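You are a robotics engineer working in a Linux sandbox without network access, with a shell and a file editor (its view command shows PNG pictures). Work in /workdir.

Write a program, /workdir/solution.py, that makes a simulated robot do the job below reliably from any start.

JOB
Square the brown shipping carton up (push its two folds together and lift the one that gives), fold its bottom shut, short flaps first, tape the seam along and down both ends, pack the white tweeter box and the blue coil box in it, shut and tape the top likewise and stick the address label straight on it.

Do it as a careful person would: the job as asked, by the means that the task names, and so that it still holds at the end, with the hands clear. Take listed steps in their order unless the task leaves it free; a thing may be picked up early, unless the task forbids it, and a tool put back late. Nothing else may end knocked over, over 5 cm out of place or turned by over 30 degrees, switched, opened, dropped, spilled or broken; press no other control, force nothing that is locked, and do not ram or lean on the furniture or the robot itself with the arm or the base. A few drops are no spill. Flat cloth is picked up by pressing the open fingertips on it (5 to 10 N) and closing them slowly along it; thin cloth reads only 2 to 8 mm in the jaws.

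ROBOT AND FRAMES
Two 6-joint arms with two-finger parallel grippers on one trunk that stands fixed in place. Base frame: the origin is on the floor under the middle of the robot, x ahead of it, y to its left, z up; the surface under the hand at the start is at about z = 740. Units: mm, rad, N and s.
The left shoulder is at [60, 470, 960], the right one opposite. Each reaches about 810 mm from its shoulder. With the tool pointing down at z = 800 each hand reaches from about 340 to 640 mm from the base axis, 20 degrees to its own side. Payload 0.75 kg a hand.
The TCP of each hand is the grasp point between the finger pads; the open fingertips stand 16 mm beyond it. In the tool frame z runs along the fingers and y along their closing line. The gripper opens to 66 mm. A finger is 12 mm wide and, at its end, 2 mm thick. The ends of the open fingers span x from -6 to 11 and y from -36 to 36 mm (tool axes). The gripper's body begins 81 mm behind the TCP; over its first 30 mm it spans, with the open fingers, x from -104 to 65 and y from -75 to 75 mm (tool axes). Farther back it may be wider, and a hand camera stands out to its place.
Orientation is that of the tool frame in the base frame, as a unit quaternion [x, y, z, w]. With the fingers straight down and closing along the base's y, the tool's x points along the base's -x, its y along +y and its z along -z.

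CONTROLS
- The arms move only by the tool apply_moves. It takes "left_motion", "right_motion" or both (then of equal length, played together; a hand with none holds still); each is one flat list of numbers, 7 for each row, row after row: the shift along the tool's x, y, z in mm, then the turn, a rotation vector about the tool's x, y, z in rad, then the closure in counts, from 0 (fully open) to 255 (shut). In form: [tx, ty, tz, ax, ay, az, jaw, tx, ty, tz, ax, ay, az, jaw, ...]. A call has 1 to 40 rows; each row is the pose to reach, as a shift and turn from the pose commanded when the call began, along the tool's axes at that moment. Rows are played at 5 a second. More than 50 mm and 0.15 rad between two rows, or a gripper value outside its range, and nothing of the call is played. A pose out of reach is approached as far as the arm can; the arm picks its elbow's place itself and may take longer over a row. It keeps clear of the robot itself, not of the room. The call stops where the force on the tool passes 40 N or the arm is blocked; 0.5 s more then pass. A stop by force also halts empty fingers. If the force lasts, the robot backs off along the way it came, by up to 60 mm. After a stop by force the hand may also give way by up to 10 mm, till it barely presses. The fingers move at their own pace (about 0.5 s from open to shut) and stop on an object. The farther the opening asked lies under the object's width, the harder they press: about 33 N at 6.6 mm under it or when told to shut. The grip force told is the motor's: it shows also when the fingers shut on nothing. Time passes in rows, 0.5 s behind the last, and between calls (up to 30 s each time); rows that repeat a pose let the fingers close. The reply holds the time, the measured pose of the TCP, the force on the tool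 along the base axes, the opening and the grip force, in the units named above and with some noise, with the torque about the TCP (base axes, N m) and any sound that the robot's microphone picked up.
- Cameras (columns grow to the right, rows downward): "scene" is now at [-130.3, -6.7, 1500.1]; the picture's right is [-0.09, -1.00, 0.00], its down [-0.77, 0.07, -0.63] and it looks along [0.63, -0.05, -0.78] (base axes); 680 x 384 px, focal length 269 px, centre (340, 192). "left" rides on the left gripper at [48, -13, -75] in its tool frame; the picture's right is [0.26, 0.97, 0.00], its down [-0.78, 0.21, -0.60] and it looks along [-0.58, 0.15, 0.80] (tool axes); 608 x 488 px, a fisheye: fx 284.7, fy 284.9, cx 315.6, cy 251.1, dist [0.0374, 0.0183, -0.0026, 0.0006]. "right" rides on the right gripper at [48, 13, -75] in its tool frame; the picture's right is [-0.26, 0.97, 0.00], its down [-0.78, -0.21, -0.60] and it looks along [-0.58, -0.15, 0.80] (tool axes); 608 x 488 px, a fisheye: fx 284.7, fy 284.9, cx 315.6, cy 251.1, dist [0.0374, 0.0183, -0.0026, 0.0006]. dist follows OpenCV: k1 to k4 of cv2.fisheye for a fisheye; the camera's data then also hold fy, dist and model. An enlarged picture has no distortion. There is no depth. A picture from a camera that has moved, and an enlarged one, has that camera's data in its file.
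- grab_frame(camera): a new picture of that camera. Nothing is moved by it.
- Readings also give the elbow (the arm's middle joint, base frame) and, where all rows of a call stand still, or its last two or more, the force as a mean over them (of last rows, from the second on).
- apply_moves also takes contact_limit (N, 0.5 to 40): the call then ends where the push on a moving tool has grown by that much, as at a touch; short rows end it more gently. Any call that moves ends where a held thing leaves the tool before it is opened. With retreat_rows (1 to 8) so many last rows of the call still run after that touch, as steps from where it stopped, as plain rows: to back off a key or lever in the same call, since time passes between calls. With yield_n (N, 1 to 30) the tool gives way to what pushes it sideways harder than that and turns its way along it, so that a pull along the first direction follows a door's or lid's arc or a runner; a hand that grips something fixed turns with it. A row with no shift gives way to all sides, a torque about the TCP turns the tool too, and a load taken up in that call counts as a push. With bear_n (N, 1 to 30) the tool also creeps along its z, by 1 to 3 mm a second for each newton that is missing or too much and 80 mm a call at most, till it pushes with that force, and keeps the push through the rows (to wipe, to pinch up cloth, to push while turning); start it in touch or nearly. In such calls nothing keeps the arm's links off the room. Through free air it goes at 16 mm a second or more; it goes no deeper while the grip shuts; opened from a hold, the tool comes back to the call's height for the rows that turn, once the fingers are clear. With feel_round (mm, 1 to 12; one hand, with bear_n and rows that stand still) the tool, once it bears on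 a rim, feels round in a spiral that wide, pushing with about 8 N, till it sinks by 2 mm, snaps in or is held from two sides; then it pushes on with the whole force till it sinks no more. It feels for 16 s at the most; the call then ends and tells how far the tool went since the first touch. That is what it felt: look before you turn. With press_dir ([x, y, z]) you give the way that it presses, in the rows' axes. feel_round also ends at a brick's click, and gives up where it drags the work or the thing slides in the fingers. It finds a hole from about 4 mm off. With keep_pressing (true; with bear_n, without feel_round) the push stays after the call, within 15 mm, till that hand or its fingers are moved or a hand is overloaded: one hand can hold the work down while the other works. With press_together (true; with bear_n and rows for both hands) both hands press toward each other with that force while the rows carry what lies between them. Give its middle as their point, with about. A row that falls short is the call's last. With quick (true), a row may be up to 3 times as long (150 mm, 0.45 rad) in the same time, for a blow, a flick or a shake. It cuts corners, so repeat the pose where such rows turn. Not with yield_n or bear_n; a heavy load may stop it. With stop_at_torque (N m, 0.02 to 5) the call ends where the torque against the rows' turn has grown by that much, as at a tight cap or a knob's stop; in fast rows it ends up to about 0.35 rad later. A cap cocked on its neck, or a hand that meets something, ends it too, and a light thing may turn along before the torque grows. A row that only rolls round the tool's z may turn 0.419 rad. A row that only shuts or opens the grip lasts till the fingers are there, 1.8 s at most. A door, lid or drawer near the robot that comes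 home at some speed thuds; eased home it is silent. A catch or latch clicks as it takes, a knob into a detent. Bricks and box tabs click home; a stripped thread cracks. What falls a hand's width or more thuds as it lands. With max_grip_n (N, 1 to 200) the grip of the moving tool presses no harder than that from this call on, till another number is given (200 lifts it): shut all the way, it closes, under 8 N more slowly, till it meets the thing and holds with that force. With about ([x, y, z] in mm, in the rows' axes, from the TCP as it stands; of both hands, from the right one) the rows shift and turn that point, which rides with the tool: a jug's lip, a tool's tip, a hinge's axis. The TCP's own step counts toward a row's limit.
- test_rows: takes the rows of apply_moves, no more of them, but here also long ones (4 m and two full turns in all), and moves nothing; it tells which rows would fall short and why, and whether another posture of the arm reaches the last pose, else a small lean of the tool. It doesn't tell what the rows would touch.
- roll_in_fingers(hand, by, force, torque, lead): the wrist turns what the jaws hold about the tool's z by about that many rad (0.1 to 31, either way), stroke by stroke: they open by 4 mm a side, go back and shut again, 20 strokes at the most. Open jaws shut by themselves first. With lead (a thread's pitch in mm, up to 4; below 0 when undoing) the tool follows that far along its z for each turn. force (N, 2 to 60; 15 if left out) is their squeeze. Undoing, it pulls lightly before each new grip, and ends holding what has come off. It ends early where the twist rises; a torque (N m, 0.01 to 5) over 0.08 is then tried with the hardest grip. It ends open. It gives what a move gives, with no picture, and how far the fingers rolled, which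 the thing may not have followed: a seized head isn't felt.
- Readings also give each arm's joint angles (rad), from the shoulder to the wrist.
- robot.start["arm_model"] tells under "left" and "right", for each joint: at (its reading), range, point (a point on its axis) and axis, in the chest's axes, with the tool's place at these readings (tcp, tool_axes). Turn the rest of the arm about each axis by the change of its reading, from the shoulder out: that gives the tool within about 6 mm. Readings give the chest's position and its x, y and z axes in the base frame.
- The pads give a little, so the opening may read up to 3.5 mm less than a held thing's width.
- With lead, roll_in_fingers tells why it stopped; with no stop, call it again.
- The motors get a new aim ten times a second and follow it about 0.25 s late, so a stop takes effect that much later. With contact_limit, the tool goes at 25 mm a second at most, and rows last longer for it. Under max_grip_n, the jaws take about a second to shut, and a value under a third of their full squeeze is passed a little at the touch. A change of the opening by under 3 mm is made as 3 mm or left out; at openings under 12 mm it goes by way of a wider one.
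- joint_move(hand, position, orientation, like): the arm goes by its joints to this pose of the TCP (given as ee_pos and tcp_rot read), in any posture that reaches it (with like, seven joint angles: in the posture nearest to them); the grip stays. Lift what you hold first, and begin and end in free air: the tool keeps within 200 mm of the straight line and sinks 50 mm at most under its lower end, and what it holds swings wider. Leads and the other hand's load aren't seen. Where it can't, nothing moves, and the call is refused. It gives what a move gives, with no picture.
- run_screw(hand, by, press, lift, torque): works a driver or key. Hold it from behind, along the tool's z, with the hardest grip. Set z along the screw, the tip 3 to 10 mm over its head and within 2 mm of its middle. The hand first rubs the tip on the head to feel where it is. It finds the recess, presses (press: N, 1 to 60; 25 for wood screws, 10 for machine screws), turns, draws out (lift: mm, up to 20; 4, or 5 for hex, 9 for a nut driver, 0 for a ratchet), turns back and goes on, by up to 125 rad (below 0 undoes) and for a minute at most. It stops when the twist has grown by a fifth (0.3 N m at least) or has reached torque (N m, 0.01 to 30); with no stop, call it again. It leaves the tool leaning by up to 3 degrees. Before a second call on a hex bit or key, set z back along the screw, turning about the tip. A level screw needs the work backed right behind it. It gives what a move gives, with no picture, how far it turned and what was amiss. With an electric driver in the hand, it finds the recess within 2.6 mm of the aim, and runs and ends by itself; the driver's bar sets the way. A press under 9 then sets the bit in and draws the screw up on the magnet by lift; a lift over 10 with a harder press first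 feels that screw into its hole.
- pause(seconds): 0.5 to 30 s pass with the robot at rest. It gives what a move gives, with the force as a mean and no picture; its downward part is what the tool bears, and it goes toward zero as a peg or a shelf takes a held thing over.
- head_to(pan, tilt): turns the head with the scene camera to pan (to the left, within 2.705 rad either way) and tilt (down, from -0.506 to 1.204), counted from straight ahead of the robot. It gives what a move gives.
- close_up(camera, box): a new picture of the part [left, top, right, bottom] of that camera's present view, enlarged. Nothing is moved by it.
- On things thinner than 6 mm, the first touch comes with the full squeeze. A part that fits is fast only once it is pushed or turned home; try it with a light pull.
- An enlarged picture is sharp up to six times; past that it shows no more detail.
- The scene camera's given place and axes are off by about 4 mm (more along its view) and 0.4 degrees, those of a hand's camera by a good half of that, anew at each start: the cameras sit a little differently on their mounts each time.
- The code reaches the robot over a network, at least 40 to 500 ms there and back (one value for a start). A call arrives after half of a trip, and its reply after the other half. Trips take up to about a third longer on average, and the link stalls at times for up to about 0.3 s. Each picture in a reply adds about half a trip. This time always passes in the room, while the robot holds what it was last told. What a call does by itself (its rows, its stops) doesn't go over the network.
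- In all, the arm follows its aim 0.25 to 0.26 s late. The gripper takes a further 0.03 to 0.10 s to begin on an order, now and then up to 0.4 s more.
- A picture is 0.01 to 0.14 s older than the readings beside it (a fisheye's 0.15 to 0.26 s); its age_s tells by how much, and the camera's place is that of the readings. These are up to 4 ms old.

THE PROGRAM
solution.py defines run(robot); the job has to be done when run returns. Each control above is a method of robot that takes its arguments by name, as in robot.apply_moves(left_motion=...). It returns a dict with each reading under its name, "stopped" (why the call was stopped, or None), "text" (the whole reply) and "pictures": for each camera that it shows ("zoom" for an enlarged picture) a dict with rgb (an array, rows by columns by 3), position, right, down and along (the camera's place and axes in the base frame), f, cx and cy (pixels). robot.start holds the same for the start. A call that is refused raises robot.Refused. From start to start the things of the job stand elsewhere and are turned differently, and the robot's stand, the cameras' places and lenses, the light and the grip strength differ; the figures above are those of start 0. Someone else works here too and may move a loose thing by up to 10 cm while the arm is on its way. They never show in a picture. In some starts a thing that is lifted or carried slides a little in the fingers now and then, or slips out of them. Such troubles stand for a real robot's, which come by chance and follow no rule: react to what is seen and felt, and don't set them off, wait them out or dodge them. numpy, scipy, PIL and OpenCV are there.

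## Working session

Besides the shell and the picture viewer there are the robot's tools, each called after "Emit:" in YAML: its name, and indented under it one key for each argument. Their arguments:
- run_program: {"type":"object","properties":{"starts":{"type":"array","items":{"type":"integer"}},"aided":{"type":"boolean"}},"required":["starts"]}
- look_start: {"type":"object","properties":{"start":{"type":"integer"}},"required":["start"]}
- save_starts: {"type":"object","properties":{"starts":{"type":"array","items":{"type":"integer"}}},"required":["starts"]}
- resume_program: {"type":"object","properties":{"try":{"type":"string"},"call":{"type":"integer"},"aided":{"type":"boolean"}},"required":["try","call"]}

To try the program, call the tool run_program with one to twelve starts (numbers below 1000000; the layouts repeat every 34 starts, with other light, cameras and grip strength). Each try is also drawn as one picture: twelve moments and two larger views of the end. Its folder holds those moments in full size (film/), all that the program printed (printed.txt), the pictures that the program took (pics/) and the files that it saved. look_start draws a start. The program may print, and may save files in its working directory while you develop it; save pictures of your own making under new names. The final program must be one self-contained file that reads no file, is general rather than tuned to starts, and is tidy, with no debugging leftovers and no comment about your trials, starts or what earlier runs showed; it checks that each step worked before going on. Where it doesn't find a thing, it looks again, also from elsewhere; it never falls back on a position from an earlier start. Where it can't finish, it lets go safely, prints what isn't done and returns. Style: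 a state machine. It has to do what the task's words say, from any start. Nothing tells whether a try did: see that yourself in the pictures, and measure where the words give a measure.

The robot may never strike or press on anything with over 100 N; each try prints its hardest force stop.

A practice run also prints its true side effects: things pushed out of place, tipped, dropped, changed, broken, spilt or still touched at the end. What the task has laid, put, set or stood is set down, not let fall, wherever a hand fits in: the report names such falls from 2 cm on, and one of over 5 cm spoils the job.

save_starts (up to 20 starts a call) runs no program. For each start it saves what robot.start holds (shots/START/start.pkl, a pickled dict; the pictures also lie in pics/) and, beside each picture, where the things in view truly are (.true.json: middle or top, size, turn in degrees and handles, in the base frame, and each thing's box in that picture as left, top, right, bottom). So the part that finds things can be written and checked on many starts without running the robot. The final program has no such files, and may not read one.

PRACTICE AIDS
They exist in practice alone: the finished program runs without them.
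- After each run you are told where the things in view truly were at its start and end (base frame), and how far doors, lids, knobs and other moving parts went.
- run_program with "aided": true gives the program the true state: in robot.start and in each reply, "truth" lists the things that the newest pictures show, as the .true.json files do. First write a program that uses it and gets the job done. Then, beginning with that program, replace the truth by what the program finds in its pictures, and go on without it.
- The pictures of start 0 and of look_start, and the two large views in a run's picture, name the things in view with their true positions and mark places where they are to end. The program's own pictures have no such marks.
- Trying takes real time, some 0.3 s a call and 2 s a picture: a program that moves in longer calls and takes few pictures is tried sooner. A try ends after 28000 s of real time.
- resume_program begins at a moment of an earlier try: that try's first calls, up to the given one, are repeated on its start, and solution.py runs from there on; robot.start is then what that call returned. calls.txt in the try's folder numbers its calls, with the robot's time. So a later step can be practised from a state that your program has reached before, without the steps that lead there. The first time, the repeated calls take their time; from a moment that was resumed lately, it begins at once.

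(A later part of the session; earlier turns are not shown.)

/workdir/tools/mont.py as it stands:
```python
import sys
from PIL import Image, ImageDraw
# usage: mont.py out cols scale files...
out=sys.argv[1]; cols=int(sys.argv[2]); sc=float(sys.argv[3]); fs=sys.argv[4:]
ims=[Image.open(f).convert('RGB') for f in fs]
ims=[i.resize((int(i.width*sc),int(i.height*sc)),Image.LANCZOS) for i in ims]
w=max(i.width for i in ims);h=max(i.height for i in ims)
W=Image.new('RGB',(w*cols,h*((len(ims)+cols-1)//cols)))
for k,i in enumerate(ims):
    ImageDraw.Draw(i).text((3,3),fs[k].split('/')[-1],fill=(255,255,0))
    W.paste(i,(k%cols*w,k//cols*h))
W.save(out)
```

```bash
cd /workdir; cat dev/base.py
```

```text
import numpy as np, cv2, json, pickle, time
from scipy.spatial.transform import Rotation as Rot
np.set_printoptions(precision=1,suppress=True,linewidth=200)
X,Y,Z=np.eye(3)
def V(*a): return np.array(a,float)
def unit(v): v=np.asarray(v,float); return v/np.linalg.norm(v)
def rot(axis,deg): return Rot.from_rotvec(unit(axis)*np.radians(deg)).as_matrix()
def rv(R): return Rot.from_matrix(R).as_rotvec()
def mat(v): return Rot.from_rotvec(v).as_matrix()
DOWN=np.diag([-1.,1,-1])
def tool(az,tilt=0,roll=0):
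    """fingers lean by tilt (deg from straight down) toward azimuth az; roll about the fingers"""
    return rot(Z,az)@rot(Y,-tilt)@DOWN@rot(Z,roll)
SH={'left':V(60,470,960),'right':V(60,-470,960)}
SG={'left':-1,'right':1}
LO=V(-3.054,-1.815,0.035,-3.054,-1.8326,-3.054);HI=V(3.054,1.2217,3.1067,3.054,2.199,3.054)
def _rz(a): c,s=np.cos(a),np.sin(a); return np.array([[c,-s,0],[s,c,0],[0,0,1]])
def _ry(a): c,s=np.cos(a),np.sin(a); return np.array([[c,0,s],[0,1,0],[-s,0,c]])
def chain(h,q):
    s=SG[h];R1=_rz(s*q[0]);R2=R1@_ry(q[1]);e=SH[h]+R2@V(59.55,0,300);R3=R2@_ry(q[2]);w=e+R3@V(0,0,300)
    R4=R3@_rz(s*q[3]);R5=R4@_ry(q[4]);R6=R5@_rz(s*q[5]);p=w+R6@V(0,0,199.7)
    return p,R6,[SH[h],SH[h],e,w,w,w],[s*Z,R1[:,1],R1[:,1],s*R3[:,2],R4[:,1],s*R5[:,2]]
def fk(h,q): return chain(h,q)[:2]
def ik(h,p,R,flip=False):
    s=SG[h];w=p-R[:,2]*199.7-SH[h];a=np.arctan2(w[1],w[0]);r=np.hypot(w[0],w[1]);d=np.linalg.norm(w)
    L1=np.hypot(59.55,300);o=np.arctan2(59.55,300)
    c=(d*d-L1*L1-300**2)/(2*L1*300)
    if abs(c)>1: return None
    b=np.arccos(c);t=np.arctan2(r,w[2])-np.arctan2(300*np.sin(b),L1+300*np.cos(b))
    q1=t-o;q2=b+o
    M=(_rz(a)@_ry(q1+q2)).T@R
    q4=np.arccos(np.clip(M[2,2],-1,1));q3=np.arctan2(M[1,2],M[0,2]);q5=np.arctan2(M[2,1],-M[2,0])
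    if flip: q4=-q4;q3=q3-np.sign(q3)*np.pi;q5=q5-np.sign(q5)*np.pi
    return V(s*a,q1,q2,s*q3,q4,s*q5)
def ok(q,m=0.03): return q is not None and (q>LO+m).all() and (q<HI-m).all()
class Counted:
    def __init__(s,robot): s._r=robot;s.n=0
    def __getattr__(s,k):
        f=getattr(s._r,k)
        if k in ('start','Refused'): return f
        def g(**kw):
            s.n+=1
            return f(**kw)
        return g
class Bot:
    def __init__(s,robot,load=None):
        s.r=Counted(robot);s.last=robot.start;s.v={}
        s.off={'left':np.radians([0.74,0.28,-0.17,-1.89,-0.56,0.77]),'right':np.radians([0.96,0.5,-0.19,-1.57,-1.06,0.53])}
        s.cmd={h:s.pose(h) for h in SH};s.jaw={h:0 for h in SH}
        s.truth={}
        if load:
            s.cmd,s.jaw,s.v,s.r.n,s.last,s.sc=pickle.load(open('/workdir/runs/'+load+'.pkl','rb'))
        s.sent,s.slack,s.trim=s.v.pop('_m',None) or (dict(s.cmd),{h:np.zeros(6) for h in SH},{h:np.zeros(6) for h in SH})
        s.note(robot.start)
        if not load: s.sent={h:fk(h,s.q(h)-s.off[h]) for h in SH}
        elif not s.v.get('cal'): s.cmd={h:fk(h,track(h,s.q(h),[s.cmd[h]])[0]+s.off[h]) for h in SH}
        s.v['cal']=1
    def mark(s,name):
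        print('MARK',name,s.r.n)
        sc=getattr(s,'sc',None)
        pickle.dump((s.cmd,s.jaw,{**s.v,'_m':(s.sent,s.slack,s.trim)},s.r.n,{k:v for k,v in s.last.items() if k!='pictures'},sc and {k:v for k,v in sc.items() if k!='rgb'}),open(name+'.pkl','wb'))
    def head(s,pan,tilt): s.note(s.r.head_to(pan=pan,tilt=tilt));s.sc=None
    def note(s,r):
        for t in r.get('truth') or []: s.truth[t['name'].replace('brown shipping carton','C').strip()]=t
        if 'left_ee_pos' in r: s.last=r
        return r
    def pose(s,h): return fk(h,s.q(h))
    def q(s,h): return np.delete(np.array(s.last[h+'_joint angles']),2)+s.off[h]
    def force(s,h): return np.array(s.last[h+'_ft_force'])
    def lead(s,h,q):
        r=(np.hypot(*(chain(h,q)[2][3]-SH[h])[:2])-450)/100
        band=V(0.12,1.0+0.2*r,0.38,0.1,0.2,0.18);sag=V(0,(0.15 if h=='left' else 0.5)+0.3*r,0.15,0,0.1,0)
        return np.radians(s.slack[h]*band-sag)+s.trim[h]
    def play(s,paths,**kw):
        """paths: hand -> list of (p,R,jaw)"""
        n=max(len(v) for v in paths.values())
        paths={h:v+[v[-1]]*(n-len(v)) for h,v in paths.items()}
        rows={}
        for h,v in paths.items():
            Q=track(h,s.q(h),[s.cmd[h]]+v)
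            if np.isnan(Q[1:]).any() or (Q[1:]<LO).any() or (Q[1:]>HI).any() or np.abs(np.diff(Q,axis=0)).max()>0.6: show(h,s.q(h),v,'WARN');raise SystemExit
            rows[h]=[]
            for q0,q1,P in zip(Q[:-1],Q[1:],v):
                s.slack[h]=np.clip(s.slack[h]+np.clip(np.degrees(q1-q0)/0.12,-1.2,1.2),-1,1)
                rows[h].append((*fk(h,q1+s.lead(h,q1)-s.off[h]),P[2]))
        out={h:[] for h in rows};prev={h:s.sent[h] for h in rows}
        for k in range(n):
            m=int(max(max(np.ceil(np.linalg.norm(v[k][0]-prev[h][0])/48),np.ceil(np.linalg.norm(rv(prev[h][1].T@v[k][1]))/0.145),1) for h,v in rows.items()))
            for h,v in rows.items():
                p0,R0=prev[h][:2];p,R,j=v[k];w=rv(R0.T@R)
                out[h]+=[(p0+(p-p0)*i/m,R0@mat(w*i/m),j) for i in range(1,m+1)];prev[h]=v[k]
        for i in range(0,len(out[h]),40):
            a={}
            for h,v in out.items():
                p0,R0=s.sent[h]
                a[h+'_motion']=[float(x) for p,R,j in v[i:i+40] for x in (*(R0.T@(p-p0)),*rv(R0.T@R),j)]
            r=s.note(s.r.apply_moves(**a,**kw))
            for h,v in out.items():
                p,R,j=v[i:i+40][-1];s.sent[h]=(p,R);s.jaw[h]=j
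            if 'out of reach' in r['text']: print('SHORT',[l for l in r['text'].split('\n') if 'out of reach' in l]);raise SystemExit
            if r['stopped']:
                print('STOP',r['stopped'][:90])
                for h in paths: s.cmd[h]=s.pose(h);s.sent[h]=fk(h,s.q(h)-s.off[h]);s.slack[h]=np.zeros(6)
                return r
        for h,v in paths.items(): s.cmd[h]=v[-1][:2]
        return r
    def err(s,h):
        p,R=fk(h,s.q(h));return p-s.cmd[h][0]
    def settle(s,*hs,n=3,tol=1.5):
        for k in range(n):
            todo=[h for h in hs if np.linalg.norm(s.err(h))>tol]
            if not todo: return
            for h in todo:
                e=track(h,s.q(h),[s.cmd[h]])[0]-s.q(h);big=np.abs(e)>np.radians(0.12)
                flip=big&(e*s.slack[h]<0);s.slack[h]=np.where(big,np.sign(e),s.slack[h]);s.trim[h]+=e*big*np.where(flip,0.5,0.8)
            s.play({h:[(*s.cmd[h],s.jaw[h])]*2 for h in todo})
    def line(s,h,pts,step=30,ang=0.12):
        p0,R0=s.cmd[h];j=s.jaw[h];out=[]
        for pt in pts:
            p=p0 if pt[0] is None else np.asarray(pt[0],float);R=R0 if len(pt)<2 or pt[1] is None else pt[1]
            if len(pt)>2: j=pt[2]
            w=rv(R0.T@R);n=int(max(1,np.ceil(np.linalg.norm(p-p0)/step),np.ceil(np.linalg.norm(w)/ang)))
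            out+=[(p0+(p-p0)*k/n,R0@mat(w*k/n),j) for k in range(1,n+1)]
            p0,R0=p,R
        return out
    def go(s,h,p=None,R=None,jaw=None,step=30,ang=0.12,**kw):
        return s.play({h:s.line(h,[(p,R,s.jaw[h] if jaw is None else jaw)],step,ang)},**kw)
    def jm(s,h,p,R):
        q=ik(h,p,R)-s.off[h];s.cmd[h]=(np.asarray(p,float),R);p,R=fk(h,q)
        r=s.note(s.r.joint_move(hand=h,position=[float(x) for x in p],orientation=[float(x) for x in Rot.from_matrix(R).as_quat()],like=[float(x) for x in np.insert(q,2,0)]))
        s.sent[h]=fk(h,s.q(h)-s.off[h]);s.slack[h]=np.zeros(6);s.trim[h]=np.zeros(6);return r
    def rep(s,h,tag=''):
        p,R=s.pose(h);pc,Rc=s.cmd[h]
        print(tag,h[0],'p',p,'err',p-pc,np.degrees(rv(R@Rc.T)),'F',s.force(h),'gap',s.last[h+'_finger_gap'])
    def grab(s,c): return s.note(s.r.grab_frame(camera=c))['pictures'][c]
    def zoom(s,c,box): return s.note(s.r.close_up(camera=c,box=[int(x) for x in box]))['pictures']['zoom']
def project(c,P):
    d=np.atleast_2d(P)-c['position'];x,y,z=d@c['right'],d@c['down'],d@c['along']
    if c.get('model')=='fisheye':
        r=np.hypot(x,y)+1e-9;t=np.arctan2(r,z);k=c['dist'];td=t*(1+k[0]*t**2+k[1]*t**4+k[2]*t**6+k[3]*t**8)
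        return np.stack([c['cx']+c['f']*td*x/r,c['cy']+c['fy']*td*y/r],-1)
    return np.stack([c['cx']+c['f']*x/z,c['cy']+c['f']*y/z],-1)
def rays(c,uv):
    uv=np.atleast_2d(uv).astype(float);x=(uv[:,0]-c['cx'])/c['f'];y=(uv[:,1]-c['cy'])/c.get('fy',c['f']);z=np.ones(len(x))
    if c.get('model')=='fisheye':
        td=np.hypot(x,y)+1e-9;t=td.copy();k=c['dist']
        for _ in range(12): t=td/(1+k[0]*t**2+k[1]*t**4+k[2]*t**6+k[3]*t**8)
        x,y,z=x/td*np.sin(t),y/td*np.sin(t),np.cos(t)
    d=np.outer(x,c['right'])+np.outer(y,c['down'])+np.outer(z,c['along'])
    return d/np.linalg.norm(d,axis=1,keepdims=True)
def onz(c,uv,z):
    d=rays(c,uv);return c['position']+d*((z-c['position'][2])/d[:,2])[:,None]
def zoom_at(b,cam,P,half):
    u,v=project(cam,P)[0];w=half;h=half*384/680
    l=np.clip(u-w,0,680-2*w);t=np.clip(v-h,0,384-2*h)
    return b.zoom('scene',[l,t,l+2*w,t+2*h])
def loadpic(f):
    c=json.load(open(f.replace('.png','.json')))
    for k in ('position','right','down','along'): c[k]=np.array(c[k])
    c['rgb']=cv2.imread(f)[:,:,::-1].copy();return c
def snap(b,P,half=110,tag=''):
    c=getattr(b,'sc',None)
    if c is None: c=b.sc=b.grab('scene')
    b.truth={}
    z=zoom_at(b,c,P,half);T=b.truth
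    s=' '.join('%s%s=%.0f'%(k.split()[1][0],k.split()[2][0],t['now']) for k,t in sorted(T.items()) if 'now' in t and k[0]=='C' and (abs(t['now'])>1.5 and k!='C back wall'))
    if 'C back wall' in T: s+=' th=%.0f'%(180-T['C back wall']['now'])
    C=T.get('C');I=T.get('C inside')
    print('SNAP',tag,s,'C',C and ([int(x) for x in C['centre']],int(C['yaw']),C['tilt']),'I',I and [int(x) for x in I['top']])
    return z
def gunpose(b):
    g=b.truth.get('red tape gun')
    return g and (g['centre'],g['yaw'],g['tilt'],g['foot_top_z'],g.get('handles'))
def state(b,P,half=100):
    c=getattr(b,'sc',None)
    if c is None: c=b.sc=b.grab('scene')
    b.truth={};zoom_at(b,c,P,half);T=b.truth
    th=[T[k]['now'] for k in ('C left wall','C right wall') if k in T]+[180-T[k]['now'] for k in ('C back wall',) if k in T]
    return (th[0] if th else -1),(T['C']['tilt'] if 'C' in T else -1)
def tip(b,h,o=V(0,0,16)):
    p,Rr=b.pose(h);return p+Rr@o
def track(h,q,poses):
    out=[]
    for P in poses:
        c=[]
        for f in (0,1):
            k=ik(h,P[0],P[1],f)
            if k is None: continue
            for i in (3,5): k[i]+=2*np.pi*np.round((q[i]-k[i])/(2*np.pi))
            c.append(k)
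        if not c: out.append(q*np.nan);continue
        q=min(c,key=lambda k:np.abs(k-q).sum());out.append(q)
    return np.array(out)
def show(h,q,poses,tag=''):
    Q=np.degrees(track(h,q,poses+poses[-1:]));print(tag,h[0],'min',np.nanmin(Q,0).round(),'max',np.nanmax(Q,0).round(),'step %.0f'%np.nanmax(np.abs(np.diff(Q,axis=0))),'NAN' if np.isnan(Q).any() else '')
def box(b,P=V(380,-150,880),half=130,tag='',end='bottom'):
    """upright carton from truth: centre, u (left wall -> right wall), v (front -> back)"""
    c=getattr(b,'sc',None)
    if c is None: c=b.sc=b.grab('scene')
    b.truth={};zoom_at(b,c,P,half);T=b.truth
    W={k:np.array(T[n]['centre']) for k,n in (('f','C'),('b','C back wall'),('l','C left wall'),('r','C right wall')) if n in T}
    fl=' '.join('%s%s=%.0f'%(k.split()[1][0],k.split()[2][0],t['now']) for k,t in sorted(T.items()) if k.endswith('flap') and abs(t['now'])>1.5)
    th=[T[k]['now'] for k in ('C left wall','C right wall') if k in T]+[180-T[k]['now'] for k in ('C back wall',) if k in T]
    cen=(W['f']+W['b'])/2 if 'f' in W and 'b' in W else (W['l']+W['r'])/2 if 'l' in W and 'r' in W else None
    print('BOX',tag,cen,'yaw',T['C']['yaw'] if 'C' in T else None,'tilt',T['C']['tilt'] if 'C' in T else None,'th',th[:1],fl,[k for k in T if 'tape' in k and 'gun' not in k] or '')
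    return cen,W
def frame(b,tag=''):
    cen,W=box(b,tag=tag)
    u=unit((W['r']-W['l'])*V(1,1,0)) if 'r' in W and 'l' in W else rot(Z,b.truth['C']['yaw'])@X
    return cen,u,np.cross(Z,u)
def azim(d): return np.degrees(np.arctan2(d[1],d[0]))
def gunframe(b,h='right',P=None):
    """true gun pose: roller centre and axes (y from the closing line)"""
    b.truth={};p,Rr=b.pose(h);b.grab(h)
    if 'red tape gun' not in b.truth: print('no gun',list(b.truth));return None,None
    g=b.truth['red tape gun']
    cen=np.array(g['centre']);d=unit(cen-np.array(g['handles'][0]));y=Rr[:,1]*b.v.get('gs',-1)
    z=unit(np.cross(d,y));y=np.cross(z,d);G=np.stack([d,y,z],1)@rot(Z,-np.degrees(np.arctan2(17,93)))
    return cen-G@V(-141.5,50.5,0),G
def gunR(s,lean):
    l=np.radians(lean);x=-(np.cos(l)*Z+np.sin(l)*s);y=-s*np.cos(l)+Z*np.sin(l)
    return np.stack([x,y,np.cross(x,y)],1)
class GunT:
    """roller control from the true state (practice only)"""
    def __init__(g,b,c,s,T): g.b,g.c,g.s,g.T=b,c,s,T;g.w=np.cross(Z,s)
    def P(g,a,z,lean,w=0,top=0,wall=0):
        Rt=gunR(g.s,lean)@g.T[1].T;r=Rt@g.T[0];f=Z*top+g.s*wall
        return (g.c+g.s*a+Z*z+g.w*w-r-f/1.0,mat(-np.cross(r,f)/4200)@Rt,255)
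    def mv(g,*P,step=8,ang=0.05): g.b.play({'right':g.b.line('right',[g.P(*p) for p in P],step=step,ang=ang)})
    def go(g,*p,step=5): g.mv(p,step=step);return g.look(p)
    def cal(g):
        O,G=gunframe(g.b);pc,Rc=g.b.cmd['right'];g.T=[Rc.T@(O-pc),Rc.T@G]
    def look(g,tag=''):
        b=g.b;O,G=gunframe(b)
        if O is None: return
        p,Rr=b.pose('right');d=O-g.c;r=V(d@g.s,d@g.w,d[2])
        fl=[int(b.truth[k]['now']) for k in ('C front bottom flap','C back bottom flap') if k in b.truth]
        print(tag,'rol',r.round(),'ln %.0f sd %.0f'%(-np.degrees(np.arcsin(G[:,0]@g.s)),np.degrees(np.arcsin(G[2,2]))),'in',(Rr.T@(O-p)).round(),fl,b.truth['C inside']['top'] if 'C inside' in b.truth else '',[(k,t) for k,t in b.truth.items() if 'tape' in k and 'gun' not in k] or '')
        return r
def couple(b,c,push,turn,ang,rad,z):
    """two fingertips on opposite walls swing the carton about its middle; ang = polar angle of the left tip, push = azimuth of its push"""
    L,R='left','right'
    def P(t,back=0,up=0):
        a=ang+t;e=rot(Z,a)@X;n=-rot(Z,push+t)@X
        pl=c+e*rad+n*back+Z*(z+up*0.7)+V(-.25,.5,0)*up;pr=c-e*rad-n*back+Z*(z+up)
        az=np.clip((push+t+180)%360-180,-85,-50)
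        RL=tool(az,np.clip(30+(np.linalg.norm((pl-SH[L])[:2])-620)*0.18,30,60),0);RR=tool(push+t+180,25,180)
        return (pl-RL[:,2]*16,RL,255),(pr-RR[:,2]*16,RR,255)
    def both(seq,step=12): b.play({L:b.line(L,[P(*s)[0] for s in seq],step=step),R:b.line(R,[P(*s)[1] for s in seq],step=step)})
    for h,i in ((L,0),(R,1)):
        p,Rr,_=P(0,20,120)[i]
        if np.linalg.norm(rv(b.cmd[h][1].T@Rr))>2: b.jm(h,p+Z*40,Rr)
    both([(0,20,120)],25);both([(0,20,0)],20)
    T=np.linspace(0,turn,16)
    b.play({L:[P(0,10)[0]]+[P(t)[0] for t in T],R:[P(0,10)[1]]+[P(t)[1] for t in T]})
    both([(turn,20,0)]);both([(turn,20,120)],25)
def gunarc(o,yaw,e,t):
    x=rot(Z,yaw)@X;e=np.radians(e);return (o+(-245*np.cos(e)+26*np.sin(e))*x+(245*np.sin(e)+26*np.cos(e))*Z,tool(yaw,t))
def hold(b,c,u,top):
    L='left';RL=tool(azim(u),35,180);p=V(*c[:2],top)-u*82-RL[:,2]*16
    b.jm(L,p+V(-30,60,130),RL);b.play({L:b.line(L,[(p+Z*40,RL,0),(p+Z*10,RL),(p-Z*9,RL)],step=10)})
def session(b,c,u,top,h=V(371,-628,766),yaw=10):
    L,R='left','right';x=rot(Z,yaw)@X;Rg=tool(yaw);c=V(*c[:2],top)
    b.go(R,V(*b.cmd[R][0][:2],1100));b.jm(R,h+Z*250,Rg)
    b.play({R:b.line(R,[(h+Z*60,Rg,0),(h,Rg,0)],step=20)});b.play({R:[(h,Rg,255)]*5})
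    o=h+x*245-Z*26
    b.play({R:b.line(R,[gunarc(o,yaw,*s) for s in [(10,0),(20,0),(30,5),(40,15),(48,30),(50,45)]],step=15,ang=0.08)})
    g=GunT(b,c,u,None);g.cal()
    b.play({R:b.line(R,[(b.cmd[R][0]+Z*60,tool(yaw,35)),(V(430,-560,1130),tool(yaw,10))],step=15,ang=0.08)})
    g.mv((80,60,35),step=15);g.cal();g.mv((-20,45,25),step=15);g.cal();g.go(-20,30,22);g.cal()
    g.mv((-20,-3,22));g.go(112,-3,22);g.mv((120,25,45),(145,5,72));g.cal();g.mv((140,-5,72));g.cal()
    g.go(112,0,72);g.go(112,-45,72)
    g.mv((150,-45,60),(230,-20,30,110),step=15);b.zoom(R,[200,0,508,248])
    b.play({R:b.line(R,[(V(440,-590,1080),tool(yaw,15)),(gunarc(o,yaw,50,35)[0]+Z*30,tool(yaw,35))]+[gunarc(o,yaw,*s) for s in [(50,35),(40,20),(30,5),(15,0),(0,0)]],step=15,ang=0.08)})
    b.play({R:b.line(R,[(None,None,0),(None,None,0),(b.cmd[R][0]+Z*250,None)])})
    b.go(L,b.cmd[L][0]+Z*30,step=8);b.go(L,b.cmd[L][0]+V(0,80,80))
```

```bash
cd /workdir; for e in 9 14 15 19; do echo "#### e$e"; cat dev/e$e.py; done
```

```text
#### e9
def run(robot):
    b=Bot(robot);L,R='left','right'
    b.head(-0.35,0.85)
    state(b,V(400,-300,750))
    C=b.truth['C'];yaw=C['yaw'];u=rot(Z,yaw)@X;v=np.cross(Z,u);c=V(*C['centre'][:2],740)
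    A=c-110*u;B=c+260*u
    RL=tool(yaw,35,90)
    RR=rot(v,14)@tool(yaw+90);off=V(0,-33,16)
    pl=A-7*u-16*RL[:,2]+Z*2
    pr=B+10*u-RR@off
    b.jm(R,pr+Z*100,RR);b.jm(L,pl+Z*140,RL)
    b.play({L:b.line(L,[(pl+Z*60,RL,255),(pl+Z*20,RL)]),R:b.line(R,[(pr+Z*60,RR,0),(pr+Z*20,RR)])})
    for dz in (6,1,-2):
        b.play({L:b.line(L,[(pl+Z*dz,RL)],step=4),R:b.line(R,[(pr+Z*dz,RR)],step=4)})
    z0=tip(b,R,off)[2]
    for k in range(8):
        e=z0+7-tip(b,R,off)[2]
        if e<0.7: break
        b.go(R,b.cmd[R][0]+Z*e)
    p0=b.cmd[R][0]
    for push,lift in ((34,0),(36,24),(42,24),(48,24)):
        r=b.play({R:b.line(R,[(p0-u*push+Z*lift,None)],step=5)})
        th,tl=state(b,c+70*u)
        print(push,'F %.0f th %.0f/%d'%(b.force(R)@u,th,tl),end='|')
        if th>7: break
    print()
    t=tip(b,R,off);D=t-u*147;D[2]=743
    def arc(th,push=0,dz=0):
        t=np.radians(th);return D+150*np.cos(t)*u+Z*(150*np.sin(t)+dz)-u*push-RR@off
    for a,push in ((25,14),(45,8),(65,5),(86,3)):
        b.play({R:b.line(R,[(arc(a-10,push),None),(arc(a,push),None)],step=10)})
        print(a,state(b,c+70*u+Z*50),b.force(R),b.force(L))
    b.v=dict(u=u,c=c,yaw=yaw,D=D);b.mark('up')
    b.go(R,arc(86,3,-28),step=5);print(state(b,c+70*u+Z*50),b.force(R))
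    b.play({L:b.line(L,[(pl-u*10+Z*8,RL),(pl-u*100+Z*120,RL),(pl-u*200+Z*250,RL)],step=15)});print(state(b,c+70*u+Z*50),b.force(R))
    for seq in ((95,105,115),(125,135),(120,105,92)):
        b.play({R:b.line(R,[(arc(a,0,-28),None) for a in seq],step=10)})
        print(seq,state(b,c+Z*50),b.force(R),b.truth['C']['centre'])
    b.go(R,b.cmd[R][0]+Z*80,step=8);print(state(b,c+Z*50))
    b.r.pause(seconds=20);print(state(b,c+Z*50))
    b.mark('sq')
#### e14
def run(robot):
    b=Bot(robot,'014_start27/up');L,R='left','right'
    u,c,yaw,D=[b.v[k] for k in ('u','c','yaw','D')];v=np.cross(Z,u)
    RR=b.cmd[R][1];off=V(0,-33,16);pl,RL=b.cmd[L]
    def arc(th,push=0,dz=0):
        t=np.radians(th);return D+150*np.cos(t)*u+Z*(150*np.sin(t)+dz)-u*push-RR@off
    def wait(t):
        for k in range(t//30): b.r.pause(seconds=30)
    def tube():
        s=state(b,V(400,-230,800),130);C=b.truth['C'];yaw=C['yaw'];u=rot(Z,yaw)@X;v=np.cross(Z,u);print('tube',s,C['centre'],yaw)
        return V(*C['centre'][:2],740),yaw,u,v
    b.go(R,arc(86,3,-4),step=5)
    b.play({L:b.line(L,[(pl-u*10+Z*8,RL),(pl-u*100+Z*120,RL),(pl-u*200+Z*250,RL)],step=15)})
    b.play({R:b.line(R,[(arc(a,3,-6),None) for a in (90,95,100,105,110,115,120,125,130,132)],step=10)})
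    wait(90);tube()
    b.play({R:b.line(R,[(arc(a,3,12),None) for a in (128,120,110,100,95)]+[(arc(90,0,70),None)],step=10)})
    c,yaw,u,v=tube();b.mark('sq')
    Rp=tool(yaw+90,15);p=c-140*v+Z*156
    b.go(R,b.cmd[R][0]+Z*20,jaw=255)
    b.play({R:b.line(R,[(p+Z*60,Rp),(p,Rp),(p+v*62,Rp),(p+v*40+Z*90,Rp,0)],step=15)})
    c,yaw,u,v=tube()
    Rg=tool(yaw+90,50,90);g=c+u*45-v*88+Z*152-Rg[:,2]*16
    path=b.line(R,[(g-v*55+Z*60,Rg),(g-v*55,Rg),(g,Rg)],step=15);show(R,b.q(R),path)
    b.play({R:path});b.rep(R)
    g=g+Z*22-v*4;b.go(R,g,jaw=255,step=5);b.rep(R);tube()
    b.v=dict(u=u,v=v,yaw=yaw);b.mark('pinch')
    g2=V(450,-195,1065);Rz=rot(Z,-88-yaw)
    path=[(g+(g2-g)*V(k/16,k/16,min(1,k/10)),rot(u,-50*max(0,k-3)/13)@Rg,255) for k in range(1,17)];show(R,b.q(R),path)
    b.play({R:path});box(b)
    b.play({R:b.line(R,[(g2,Rz@rot(u,-58)@Rg),(g2-Z*60,None)],step=10)});box(b)
    for k in range(8):
        b.go(R,b.cmd[R][0]-Z*8,step=4);cen,W=box(b);print(b.pose(R)[0],b.force(R))
        if cen[2]<868: break
    b.mark('stood')
#### e15
def run(robot):
    b=Bot(robot,'026_start27/sq');L,R='left','right'
    def tube():
        s=state(b,V(400,-230,800),130);C=b.truth['C'];yaw=C['yaw'];u=rot(Z,yaw)@X;v=np.cross(Z,u);print('tube',s,C['centre'],yaw)
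        return V(*C['centre'][:2],740),yaw,u,v
    c,yaw,u,v=tube()
    Rp=tool(yaw+90,15);p=c-140*v+Z*156
    b.go(R,b.cmd[R][0]+Z*20,jaw=255)
    b.play({R:b.line(R,[(p+Z*60,Rp),(p,Rp),(p+v*62,Rp),(p+v*40+Z*90,Rp,0)],step=15)})
    c,yaw,u,v=tube()
    Rg=tool(yaw+90,50,-90);g=c-v*88+Z*152-Rg[:,2]*16
    b.play({R:b.line(R,[(g-v*55+Z*60,Rg),(g-v*55,Rg),(g,Rg)],step=15)});b.rep(R)
    g=g+Z*22-v*4;b.go(R,g,jaw=255,step=5);b.rep(R);tube()
    b.v=dict(u=u,v=v,yaw=yaw);b.mark('pinch')
    g2=V(450,-195,1065);Rz=rot(Z,-90-yaw)
    path=[(g+(g2-g)*V(k/16,k/16,min(1,k/10)),rot(u,-50*max(0,k-3)/13)@Rg,255) for k in range(1,17)]
    b.play({R:path});box(b)
    b.play({R:b.line(R,[(g2,Rz@rot(u,-58)@Rg),(g2-Z*60,None)],step=10)});box(b)
    for k in range(8):
        b.go(R,b.cmd[R][0]-Z*8,step=4);cen,W=box(b);print(b.pose(R)[0],b.force(R))
        if cen[2]<868: break
    b.go(R,None,Rz@rot(u,-50)@Rg);box(b)
    b.go(R,jaw=100);b.go(R,b.cmd[R][0]+Z*70,step=15);box(b)
    b.mark('stood')
#### e19
def run(robot):
    b=Bot(robot,'030_start27/s3');L,R='left','right'
    def crimp(sg,roll,fs):
        c,u,v=frame(b);n=-sg*u;H=V(*c[:2],913.5)-n*110
        R0=tool(azim(-n),0,roll);side=-R0[:,0]
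        R1=rot(np.cross(side,Z),15)@R0
        def P(a,z,j=0): return (H+n*a+Z*(z+2)+side*22-R1[:,2]*16,R1,j)
        b.play({R:b.line(R,[P(15,110),P(15,20)])})
        for f in fs:
            b.play({R:b.line(R,[P(15,-30)],step=8)});box(b)
            r=b.play({R:[P(12,-30,255)]*8},max_grip_n=f);box(b,tag=f);b.rep(R);print(r['right_grasp_force'])
            b.play({R:b.line(R,[P(12,-30),P(12,-30),P(15,20)],step=15)});box(b)
        b.go(R,P(15,110)[0])
    crimp(-1,90,(10,18))
    crimp(1,-90,(33,));b.mark('s4')
```

```bash
cd /workdir; for e in 33 46 40 41 42 43; do echo "#### e$e"; cat dev/e$e.py; done
```

```text
#### e33
def run(robot):
    b=Bot(robot,'031_start27/s4');L,R='left','right';b.v['gs']=1
    c,u,v=frame(b);C=V(*c[:2],917.5)
    RL=tool(azim(u),40,180);RR=tool(azim(-u),30,180)
    def PL(a,z,uu=-60,j=255): return (C+u*uu-v*(76-a)+Z*(z+2)-RL[:,2]*16,RL,j)
    def PR(a,z,uu=-55): return (C+u*uu+v*(76-a)+Z*(z+2)-RR[:,2]*16,RR,255)
    def both(seq,step=6): b.play({L:b.line(L,[PL(*s) for s in seq],step=step),R:b.line(R,[PR(*s) for s in seq],step=step)})
    b.jm(L,PL(-30,150,-100)[0],RL);print(np.degrees(b.q(L)))
    b.play({R:b.line(R,[PR(-30,130)])},max_grip_n=200)
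    both([(-30,100),(-30,58)],15)
    both([(-8,58),(12,56),(29,50),(42,38),(50,20),(52,6),(52,-4)]);box(b)
    b.go(R,PR(52,-3,30)[0],step=10)
    b.play({L:b.line(L,[PL(52,5),PL(64,6,-70,128),PL(76,6,-80,0),PL(76,6,-80,0),PL(76,-9,-80,0)],step=6)});box(b);b.rep(L)
    b.go(R,PR(52,100,60)[0],step=15);c,u,v=frame(b);c[2]=919;b.rep(L)
    b.v.update(c=c,u=u);b.mark('held')
    yaw=10;x=rot(Z,yaw)@X;h=V(371,-628,766)
    Rg=tool(yaw)
    def inhand(tag):
        O,G=gunframe(b);p,Rr=b.pose(R);print(tag,'in',(Rr.T@(O-p)).round(),'O',O.round(),'el %.0f'%np.degrees(np.arcsin(-G[2,0])))
    b.go(R,V(*b.cmd[R][0][:2],1100))
    b.jm(R,h+Z*250,Rg)
    b.play({R:b.line(R,[(h+Z*60,Rg,0),(h,Rg,0)],step=20)})
    b.play({R:[(h,Rg,255)]*5})
    o=h+x*245-Z*26
    def arc(e,t): e=np.radians(e);return (o+(-245*np.cos(e)+26*np.sin(e))*x+(245*np.sin(e)+26*np.cos(e))*Z,tool(yaw,t))
    b.play({R:b.line(R,[arc(*s) for s in [(10,0),(20,0),(30,5),(40,15),(48,30),(50,50)]],step=15,ang=0.08)});inhand('')
    b.v.update(o=o,x=x);b.mark('gun')
    g=GunT(b,c,u,None);g.cal()
    b.play({R:b.line(R,[(b.cmd[R][0]+Z*20,tool(yaw,25)),(V(430,-560,1130),tool(yaw,10))],step=15,ang=0.08)})
    g.mv((80,60,35),step=15);g.cal();g.go(-20,45,30,step=15);g.cal();g.go(-20,30,30);g.cal()
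    b.v['T']=g.T;b.mark('pre');snap(b,c,90)
    g.go(-20,12,30,0,5);g.go(30,12,30,0,5);g.go(80,12,40,0,5);g.go(110,12,45,0,5);snap(b,c,90)
    g.go(124,5,50,0,3,3);g.go(125.5,-15,55,0,0,5);g.go(125.5,-58,55,0,0,5);snap(b,c,90)
    g.go(125.5,-58,42,0,0,4);g.go(125.5,-58,34,0,0,3);g.go(150,-50,45);snap(b,c,90)
    g.go(260,-40,30,step=15);b.grab(R);b.mark('taped')
#### e46
def run(robot):
    b=Bot(robot,'072_start27/packed');L,R='left','right';b.v['gs']=1
    for h in SH: b.trim[h]*=0
    def fr():
        c,u,v=frame(b);return (c,u,v) if u[1]<0 else (c,-u,-v)
    def short(sg,roll):
        c,u,v=fr();n=-sg*u;H=V(*c[:2],840.5)-n*110
        R0=tool(azim(-n),45,roll);side=-R0[:,0]
        R1=rot(np.cross(side,Z),15)@tool(azim(-n),0,roll)
        def P(a,z,Rr,j=255): return (H+n*a+Z*z+side*22-Rr[:,2]*16,Rr,j)
        b.go(R,V(*b.cmd[R][0][:2],1010))
        b.play({R:b.line(R,[P(-15,130,R0),P(-15,92,R0)])},max_grip_n=200);b.rep(R)
        for seq in ([P(-12,68,R0),P(5,52,R0)],[P(25,38,R0),P(37,22,R0)],[P(38,10,R1),P(38,0,R1),P(34,-14,R1)]):
            b.play({R:b.line(R,seq,step=6)});box(b)
        b.play({R:b.line(R,[P(38,10,R1),P(30,45,R1),P(15,45,R1,0),P(15,45,R1,0)],step=15)})
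        c,u,v=fr();n=-sg*u;H=V(*c[:2],840.5)-n*110
        b.play({R:b.line(R,[P(15,20,R1,0),P(15,-30,R1,0)],step=8)});box(b)
        b.play({R:[P(12,-30,R1,255)]*8},max_grip_n=10);box(b);b.rep(R)
        b.play({R:b.line(R,[P(12,-30,R1,0),P(12,-30,R1,0),P(15,20,R1,0),P(15,110,R1,0)],step=15)});box(b)
    short(-1,90);short(1,-90);b.mark('shorts')
    c,u,v=fr();C=V(*c[:2],844.5)
    RL=tool(azim(u),40,180);RR=tool(azim(-u),30,180)
    def PL(a,z,uu=-60,j=255): return (C+u*uu-v*(76-a)+Z*z-RL[:,2]*16,RL,j)
    def PR(a,z,uu=-55): return (C+u*uu+v*(76-a)+Z*z-RR[:,2]*16,RR,255)
    def both(seq,step=6): b.play({L:b.line(L,[PL(*s) for s in seq],step=step),R:b.line(R,[PR(*s) for s in seq],step=step)})
    b.jm(L,PL(-30,150,-100)[0],RL)
    b.play({R:b.line(R,[PR(-30,130)])},max_grip_n=200)
    both([(-30,100),(-30,58)],15)
    both([(-8,58),(12,56),(29,50),(42,38),(50,20),(52,6),(52,-2)]);box(b)
    b.go(R,PR(52,-2,30)[0],step=10)
    b.play({L:b.line(L,[PL(52,5),PL(64,6,-70,128),PL(76,6,-80,0),PL(76,6,-80,0),PL(76,-4,-80,0)],step=6)});box(b);b.rep(L)
    b.go(R,PR(52,100,60)[0],step=15);c,u,v=fr();b.mark('held')
    session(b,c,u,846);c,u,v=fr();snap(b,c,70);b.mark('half')
#### e40
def run(robot):
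    b=Bot(robot,'056_start27/bottom');L,R='left','right'
    c,u,v=frame(b);u=-u;v=-v;yaw=azim(u);c=V(*c[:2],740)
    def P(h,vv,z,d,a=0):
        az=yaw if h==L else yaw+180;s=-1 if h==L else 1
        Rr=rot(u,-a if h==R else 30-a/2)@tool(az,38,90);o=V(0,33*s,16)*V(1,-1*s,1)
        o=V(0,-33*np.sign((tool(az,38,90))[2,1]),16)
        return (c+v*vv+Z*z+u*s*d-Rr@o,Rr,0)
    def both(seq,step=12):
        r=b.play({h:b.line(h,[P(h,*s) for s in seq],step=step,ang=0.1) for h in (L,R)})
        if r['stopped']: snap(b,c+Z*120,80);raise SystemExit
    print(P(L,0,0,0)[1][:,2]*10,P(R,0,0,0,60)[1][:,2]*10)
    for h in (L,R): b.jm(h,*P(h,-58,280,140)[:2])
    both([(-58,240,132)],20);both([(-58,161,128)],15);b.settle(L,R)
    for d in range(120,100,-2):
        both([(-58,161,d)],6)
        lag=-b.err(L)@u+b.err(R)@u
        if lag>8: break
    print(d)
    for ph in (15,30,45,60,75,90):
        t=np.radians(ph);E=76-140*min(ph,60)/60
        both([(E-134*np.cos(t)+161*np.sin(t),134*np.sin(t)+161*np.cos(t)+(8 if ph<50 else -1),d,min(ph,60))],8);print(ph,b.err(L),b.err(R),end=' ');box(b)
    both([(97,133,128,60)],4);both([(97,133,135,60),(97,230,135,30)]);box(b);b.v.update(u=u,v=v,yaw=yaw);b.mark('side')
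#### e41
def run(robot):
    b=Bot(robot,'063_start27/side');L,R='left','right'
    b.go(L,b.cmd[L][0]+V(0,150,60))
    cen,W=box(b);u=unit((W['l']-W['r'])*V(1,1,0));v=np.cross(Z,u);yaw=azim(u);c=V(*W['b'][:2],740);print(c,yaw)
    Rg=tool(yaw+90,50,-90);g=c-v*88+Z*155-Rg[:,2]*16
    b.go(R,b.cmd[R][0]+Z*60);b.jm(R,g-v*30+Z*130,Rg)
    b.play({R:b.line(R,[(g-v*55+Z*60,Rg,0),(g-v*55,Rg)],step=15)});b.settle(R);b.go(R,g,step=15);b.rep(R)
    g=g+Z*22-v*4;b.go(R,g,jaw=255,step=5);b.rep(R);box(b)
    E0=c+v*52;E1=V(330,-230,740)-v*76
    def arc(ph,tl,up=12):
        t=np.radians(ph);E=E0+(E1-E0)*ph/90;Rr=tool(yaw+90,tl,-90)
        return (E+v*(-140*np.cos(t)+155*np.sin(t))+Z*(140*np.sin(t)+155*np.cos(t)+up)-Rr[:,2]*16,Rr,255)
    for seq in ([(15,50),(30,47)],[(45,32),(60,17)],[(75,2),(90,-10,10)],[(90,-5,0)],[(90,0,-2)]):
        b.play({R:b.line(R,[arc(*s) for s in seq],step=10)});print(seq,b.err(R),end=' ');box(b)
    b.go(R,jaw=150);b.go(R,b.cmd[R][0]+Z*120,step=15);box(b);b.mark('upright')
    b.head(0,0.95);c=b.grab('scene');zoom_at(b,c,V(335,67,750),57);zoom_at(b,c,V(500,10,800),57)
    print(b.truth['C inside'] if 'C inside' in b.truth else '')
#### e42
def run(robot):
    b=Bot(robot,'064_start27/upright');L,R='left','right'
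    def see(n,P=V(335,35,760),half=57):
        b.truth={};zoom_at(b,b.sc,P+(Y*70 if 'tray' in n else 0),half);t=b.truth.get(n);print(n,t and (t['centre'],t['yaw'],t['tilt']));return t and (np.array(t['centre']),t['yaw'])
    b.head(-0.2,0.9);b.sc=b.grab('scene')
    c,y=V(335,67,746),95;d=rot(Z,y)@X
    RL=tool(y+180,15,90);p=V(*c[:2],747)+d*91-RL[:,2]*16
    b.jm(L,p+Z*150,RL);b.play({L:b.line(L,[(p+Z*25,RL,190)],step=20)});b.settle(L);b.go(L,p,step=5);b.rep(L)
    b.play({L:[(p,RL,255)]*6},max_grip_n=15);b.rep(L);see('orange parts tray',half=57)
    b.go(L,p+V(0,-66,0),step=8);b.rep(L);b.go(L,jaw=190);b.play({L:b.line(L,[(b.cmd[L][0]+Z*60,None),(V(300,200,1000),None)],step=20)})
    see('orange parts tray')
    cen,u,v=frame(b);u=-u;v=-v;print(v)
    for n,h,tl,z0 in (('white tweeter box',48,20,748),('blue coil box',40,15,795)):
        c,y=see(n);RR=tool(y-90,tl);p=c+Z*(h/2-20)-RR[:,2]*16
        q0=p*0.6+b.cmd[R][0]*0.4;b.play({R:b.line(R,[(V(*b.cmd[R][0][:2],980),None,0),(V(*q0[:2],980),RR),(V(*p[:2],900),RR),(p+Z*40,RR)],step=25)});b.settle(R);b.grab(R)
        b.go(R,p,step=6);b.play({R:[(p,RR,255)]*7},max_grip_n=10);b.rep(R);see(n)
        RP=tool(azim(v),tl);q=V(*cen[:2],z0+h-20)+v*20-RP[:,2]*16
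        b.play({R:b.line(R,[(V(*p[:2],900),None),(V(*q0[:2],975),None),(V(*q[:2],975),RP),(q+Z*60,RP)],step=20)});b.settle(R);b.grab(R)
        for dz in (45,30,20,10,0):
            b.go(R,q+Z*dz,step=5);print(dz,b.err(R),end=' ');see(n,cen+Z*80,70)
            if b.err(R)[2]>4: break
        b.grab(R);b.play({R:[(*b.cmd[R],0)]*4});b.go(R,q+Z*150,step=10);see(n,cen);box(b)
    b.grab(R);b.mark('packed');snap(b,cen,80)
#### e43
def run(robot):
    b=Bot(robot);L,R='left','right';rng=np.random.default_rng(2);D=[]
    b.jm(L,V(330,300,1050),tool(-20,10));b.jm(R,V(350,-700,1100),tool(-30,10))
    for pan,tilt in ((-0.35,0.85),(0,0.95),(-0.6,0.8)):
        b.head(pan,tilt);c=b.grab('scene');D.append(('scene',None,None,c))
        D.append(('zoom',None,None,zoom_at(b,c,V(400,-250,750),170)))
    T=dict(b.truth)
    for h in (L,R):
        n=0
        while n<22:
            p=V(rng.uniform(280,430),rng.uniform(-200,50) if h==L else rng.uniform(-450,-30),rng.uniform(900,1020))
            Rr=tool(rng.uniform(-110,-30) if h==L else rng.uniform(-20,110),rng.uniform(0,50),rng.choice([0,90,180,-90]))
            q=ik(h,p,Rr)
            if not ok(q,0.15) or not ok(ik(h,p+Z*45,Rr),0.1) or q[2]<0.6 or abs(q[4])<0.3 or np.hypot(*(chain(h,q)[2][3]-SH[h])[:2])<230: continue
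            look=Rr@V(-.58,0,.8);tg=unit(V(370,-100 if h==L else -250,740)-(p+Rr@V(48,0,-75)))
            if look@tg<0.8: continue
            try: b.jm(h,p+Z*40,Rr)
            except robot.Refused: continue
            b.go(h,p+rng.uniform(-15,15,3),step=20);b.r.pause(seconds=0.5)
            c=b.grab(h);D.append((h,b.q(h),b.slack[h].copy(),c));n+=1
        b.jm(h,*((V(330,300,1050),tool(-20,10)) if h==L else (V(350,-700,1100),tool(-30,10))))
    pickle.dump((T,D),open('D.pkl','wb'))
```

```bash
cd /workdir; for e in 47 48 49; do echo "#### e$e"; cat dev/e$e.py; done; cat tools/mock.py tools/mk.sh tools/last.sh
```

```text
#### e47
def run(robot):
    b=Bot(robot,'072_start27/packed');L,R='left','right';b.v['gs']=1
    for h in SH: b.trim[h]*=0
    def fr():
        c,u,v=frame(b);return (c,u,v) if u[1]<0 else (c,-u,-v)
    c,u,v=fr();HZ=840.5
    def P(h,a,z,j,gap=66):
        n=u if h==L else -u;tl=28 if h==L else 12
        Rr=tool(azim(n),tl,-90 if h==L else 90);side=unit(-Rr[:,0]*V(1,1,0));Rr=rot(np.cross(side,Z),12)@Rr
        s=np.sign(Rr[:,1]@n)
        return (V(*c[:2],HZ)-n*110+n*a+Z*z+side*15-Rr@V(0,s*gap/2,16),Rr,j)
    def both(seq,step=8,**kw):
        r=b.play({h:b.line(h,[P(h,*s) for s in seq],step=step) for h in (L,R)},**kw)
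        print(seq[-1],b.err(L),b.err(R),b.last['left_finger_gap'],b.last['right_finger_gap'],end=' ');box(b)
        if r['stopped']: raise SystemExit
    print([(-P(h,0,0,0)[1][:,0]).round(1) for h in SH])
    b.go(R,V(*b.cmd[R][0][:2],1020))
    for h in (L,R): b.jm(h,*P(h,-25,130,0)[:2])
    both([(-25,110,0),(-16,56,0)],15,max_grip_n=200);b.settle(L,R)
    arc=lambda t,r=54:(r*np.sin(np.radians(t))-2*np.cos(np.radians(t)),r*np.cos(np.radians(t))+2*np.sin(np.radians(t)),0)
    both([arc(t) for t in (0,15,30,45)]);both([arc(t) for t in (60,75,90)]);both([arc(t) for t in (105,120,130)]);snap(b,c,70)
    for g in (30,20,12):
        j=255*(1-g/66);both([(g-4,-36,j,g)]*5)
    snap(b,c,70)
    both([(42,-30,0)]*3+[(50,10,0),(45,100,0)],15);snap(b,c,70);b.mark('shorts')
#### e48
def run(robot):
    b=Bot(robot);L,R='left','right'
    def e(tag,h=L): print(tag,b.err(h),np.round(np.degrees(b.q(h)-ik(h,*b.cmd[h])),2).tolist(),b.slack[h])
    Rr=tool(-90,28,-90);p=V(330,-110,960)
    def cyc():
        b.go(L,p,step=15);e('down');b.go(L,p-Z*50,step=8);e('down');b.go(L,p,step=8);e('up');b.go(L,p-Z*50,step=4);e('down');b.go(L,p-Z*50+Y*60,step=8);e('in');b.go(L,p-Z*50,step=8);e('out');b.go(L,p+Z*50);e('up')
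    b.go(R,V(330,-600,1100));b.go(L,V(330,0,1000),Rr);b.go(L,p+Z*50);e('start');cyc()
    b.go(L,V(330,100,1100));r=b.jm(L,p+Z*50,Rr);e('jm');print(r['text'][:200].replace('\n','|'));cyc()
    b.go(L,V(330,200,1000));b.head(0,0.85);c=b.grab('scene')
    def look(tag,P=None):
        b.truth={};zoom_at(b,c,b.pose(L)[0] if P is None else P,57);t=b.truth.get('address label');print(tag,t and [v for k,v in t.items() if k!='name'],b.pose(L)[0],b.last['left_finger_gap'])
    lc=V(507,14,815);az=-33;d=rot(Z,az)@X;Rr=tool(az,58,90)
    p=lc-d*(57-14)-Rr[:,2]*16
    b.play({L:b.line(L,[(p-d*20+Z*110,Rr,140),(p-d*24+Z*12,Rr)],step=20)});b.settle(L);e('pre');b.grab(L)
    b.go(L,p,step=4);e('at');b.grab(L);look('at')
    b.play({L:[(p,Rr,255)]*6});look('shut');b.grab(L)
    b.go(L,p-d*5+Z*20,step=4);look('up20');b.rep(L)
    b.go(L,p-d*10+Z*60,step=6);look('up60');b.rep(L)
    b.go(L,p-d*30+Z*140,step=10);look('up140');b.grab(L);b.mark('label')
#### e49
def run(robot):
    b=Bot(robot,'078_start27/label');L,R='left','right';c=b.grab('scene')
    az=-40;d=rot(Z,az)@X;Rr=tool(az,54,90);tg=V(400,-215,750)
    def look(tag):
        b.truth={};zoom_at(b,c,tg-d*20,57);t=b.truth.get('address label');print(tag,t and [v for k,v in t.items() if k not in('name','size')],tip(b,L),b.last['left_finger_gap'])
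    def P(a,z,j=255): return (tg+d*a+Z*z-Rr[:,2]*16,Rr,j)
    b.play({L:b.line(L,[P(-23,100)],step=20)});b.settle(L);look('pre')
    for a,z in ((-20,70),(-27,50),(-37,30),(-41,15),(-43,7)):
        b.play({L:b.line(L,[P(a,z)],step=4)});look((a,z))
    b.play({L:[P(-43,9,215)]*4});look('open');b.grab(L)
    for a,z in ((-52,10),(-65,12),(-90,25),(-120,70)):
        b.play({L:b.line(L,[P(a,z,215)],step=4)});look((a,z))
    b.mark('laid')
    b.go(L,V(300,100,1000),tool(-40,30,90));Rr=tool(40,15,0)
    b.play({R:b.line(R,[(V(400,-350,1000),Rr,255),P(0,30)],step=20)});b.settle(R)
    b.play({R:b.line(R,[P(0,-3),P(-50,-3),P(-50,30),P(0,30),P(0,-3),P(50,-3),P(50,40),(V(400,-400,1000),Rr)],step=5)});look('smooth')
"""kinematic dry run of solution.py: python3 tools/mock.py START"""
import sys,pickle,runpy,json,os,glob;sys.path.insert(0,'/workdir/dev')
from base import *
class Mock:
    class Refused(Exception): pass
    def __init__(s,n):
        s.start=pickle.load(open(f'/workdir/shots/{n}/start.pkl','rb'));s.st=dict(s.start);s.n=0
        T={}
        for f in glob.glob(f'/workdir/shots/{n}/pics/*.true.json'):
            d=json.load(open(f))
            for t in (d['things'] if isinstance(d,dict) else d): T[t['name']]=t
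        s.st['truth']=s.start['truth']=list(T.values());s.st['stopped']=None
    def pose(s,h): return np.array(s.st[h+'_ee_pos']),Rot.from_quat(s.st[h+'_tcp_rot']).as_matrix()
    def put(s,h,p,R,q=None):
        if q is None: q=track(h,np.delete(s.st[h+'_joint angles'],2),[(p,R)])[0]
        s.st[h+'_ee_pos']=list(p);s.st[h+'_tcp_rot']=list(Rot.from_matrix(R).as_quat());s.st[h+'_joint angles']=list(np.insert(q,2,0))
    def out(s): s.n+=1;return dict(s.st)
    def apply_moves(s,**k):
        for h in SH:
            if h+'_motion' in k:
                r=np.array(k[h+'_motion']).reshape(-1,7);p,R=s.pose(h)
                for x in r: s.put(h,p+R@x[:3],R@mat(x[3:6]))
        return s.out()
    def joint_move(s,hand,position,orientation,like=None): s.put(hand,np.array(position),Rot.from_quat(orientation).as_matrix(),np.delete(like,2));return s.out()
    def pause(s,**k): return s.out()
    head_to=grab_frame=pause
    def close_up(s,**k): r=s.out();r['pictures']={'zoom':r['pictures']['scene']};return r
m=Mock(int(sys.argv[1]))
if len(sys.argv)>2:
    last=pickle.load(open('/workdir/runs/'+sys.argv[2]+'.pkl','rb'))[4];m.st.update(last);m.start=dict(m.st)
os.chdir('/workdir/scratch');runpy.run_path('/workdir/solution.py')['run'](m);print('mock ok, calls',m.n)
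#!/bin/bash
cd /workdir; cat dev/base.py "$@" > solution.py; python3 -m py_compile solution.py
#!/bin/bash
# montage of last n pictures of latest run: last.sh n cols scale [pattern]
cd /workdir; d=$(ls -d runs/* | tail -1); echo $d; python3 tools/mont.py scratch/m.png ${2:-3} ${3:-0.7} $(ls $d/pics/*${4}*.png | grep -v 000_ | tail -${1:-9})
```

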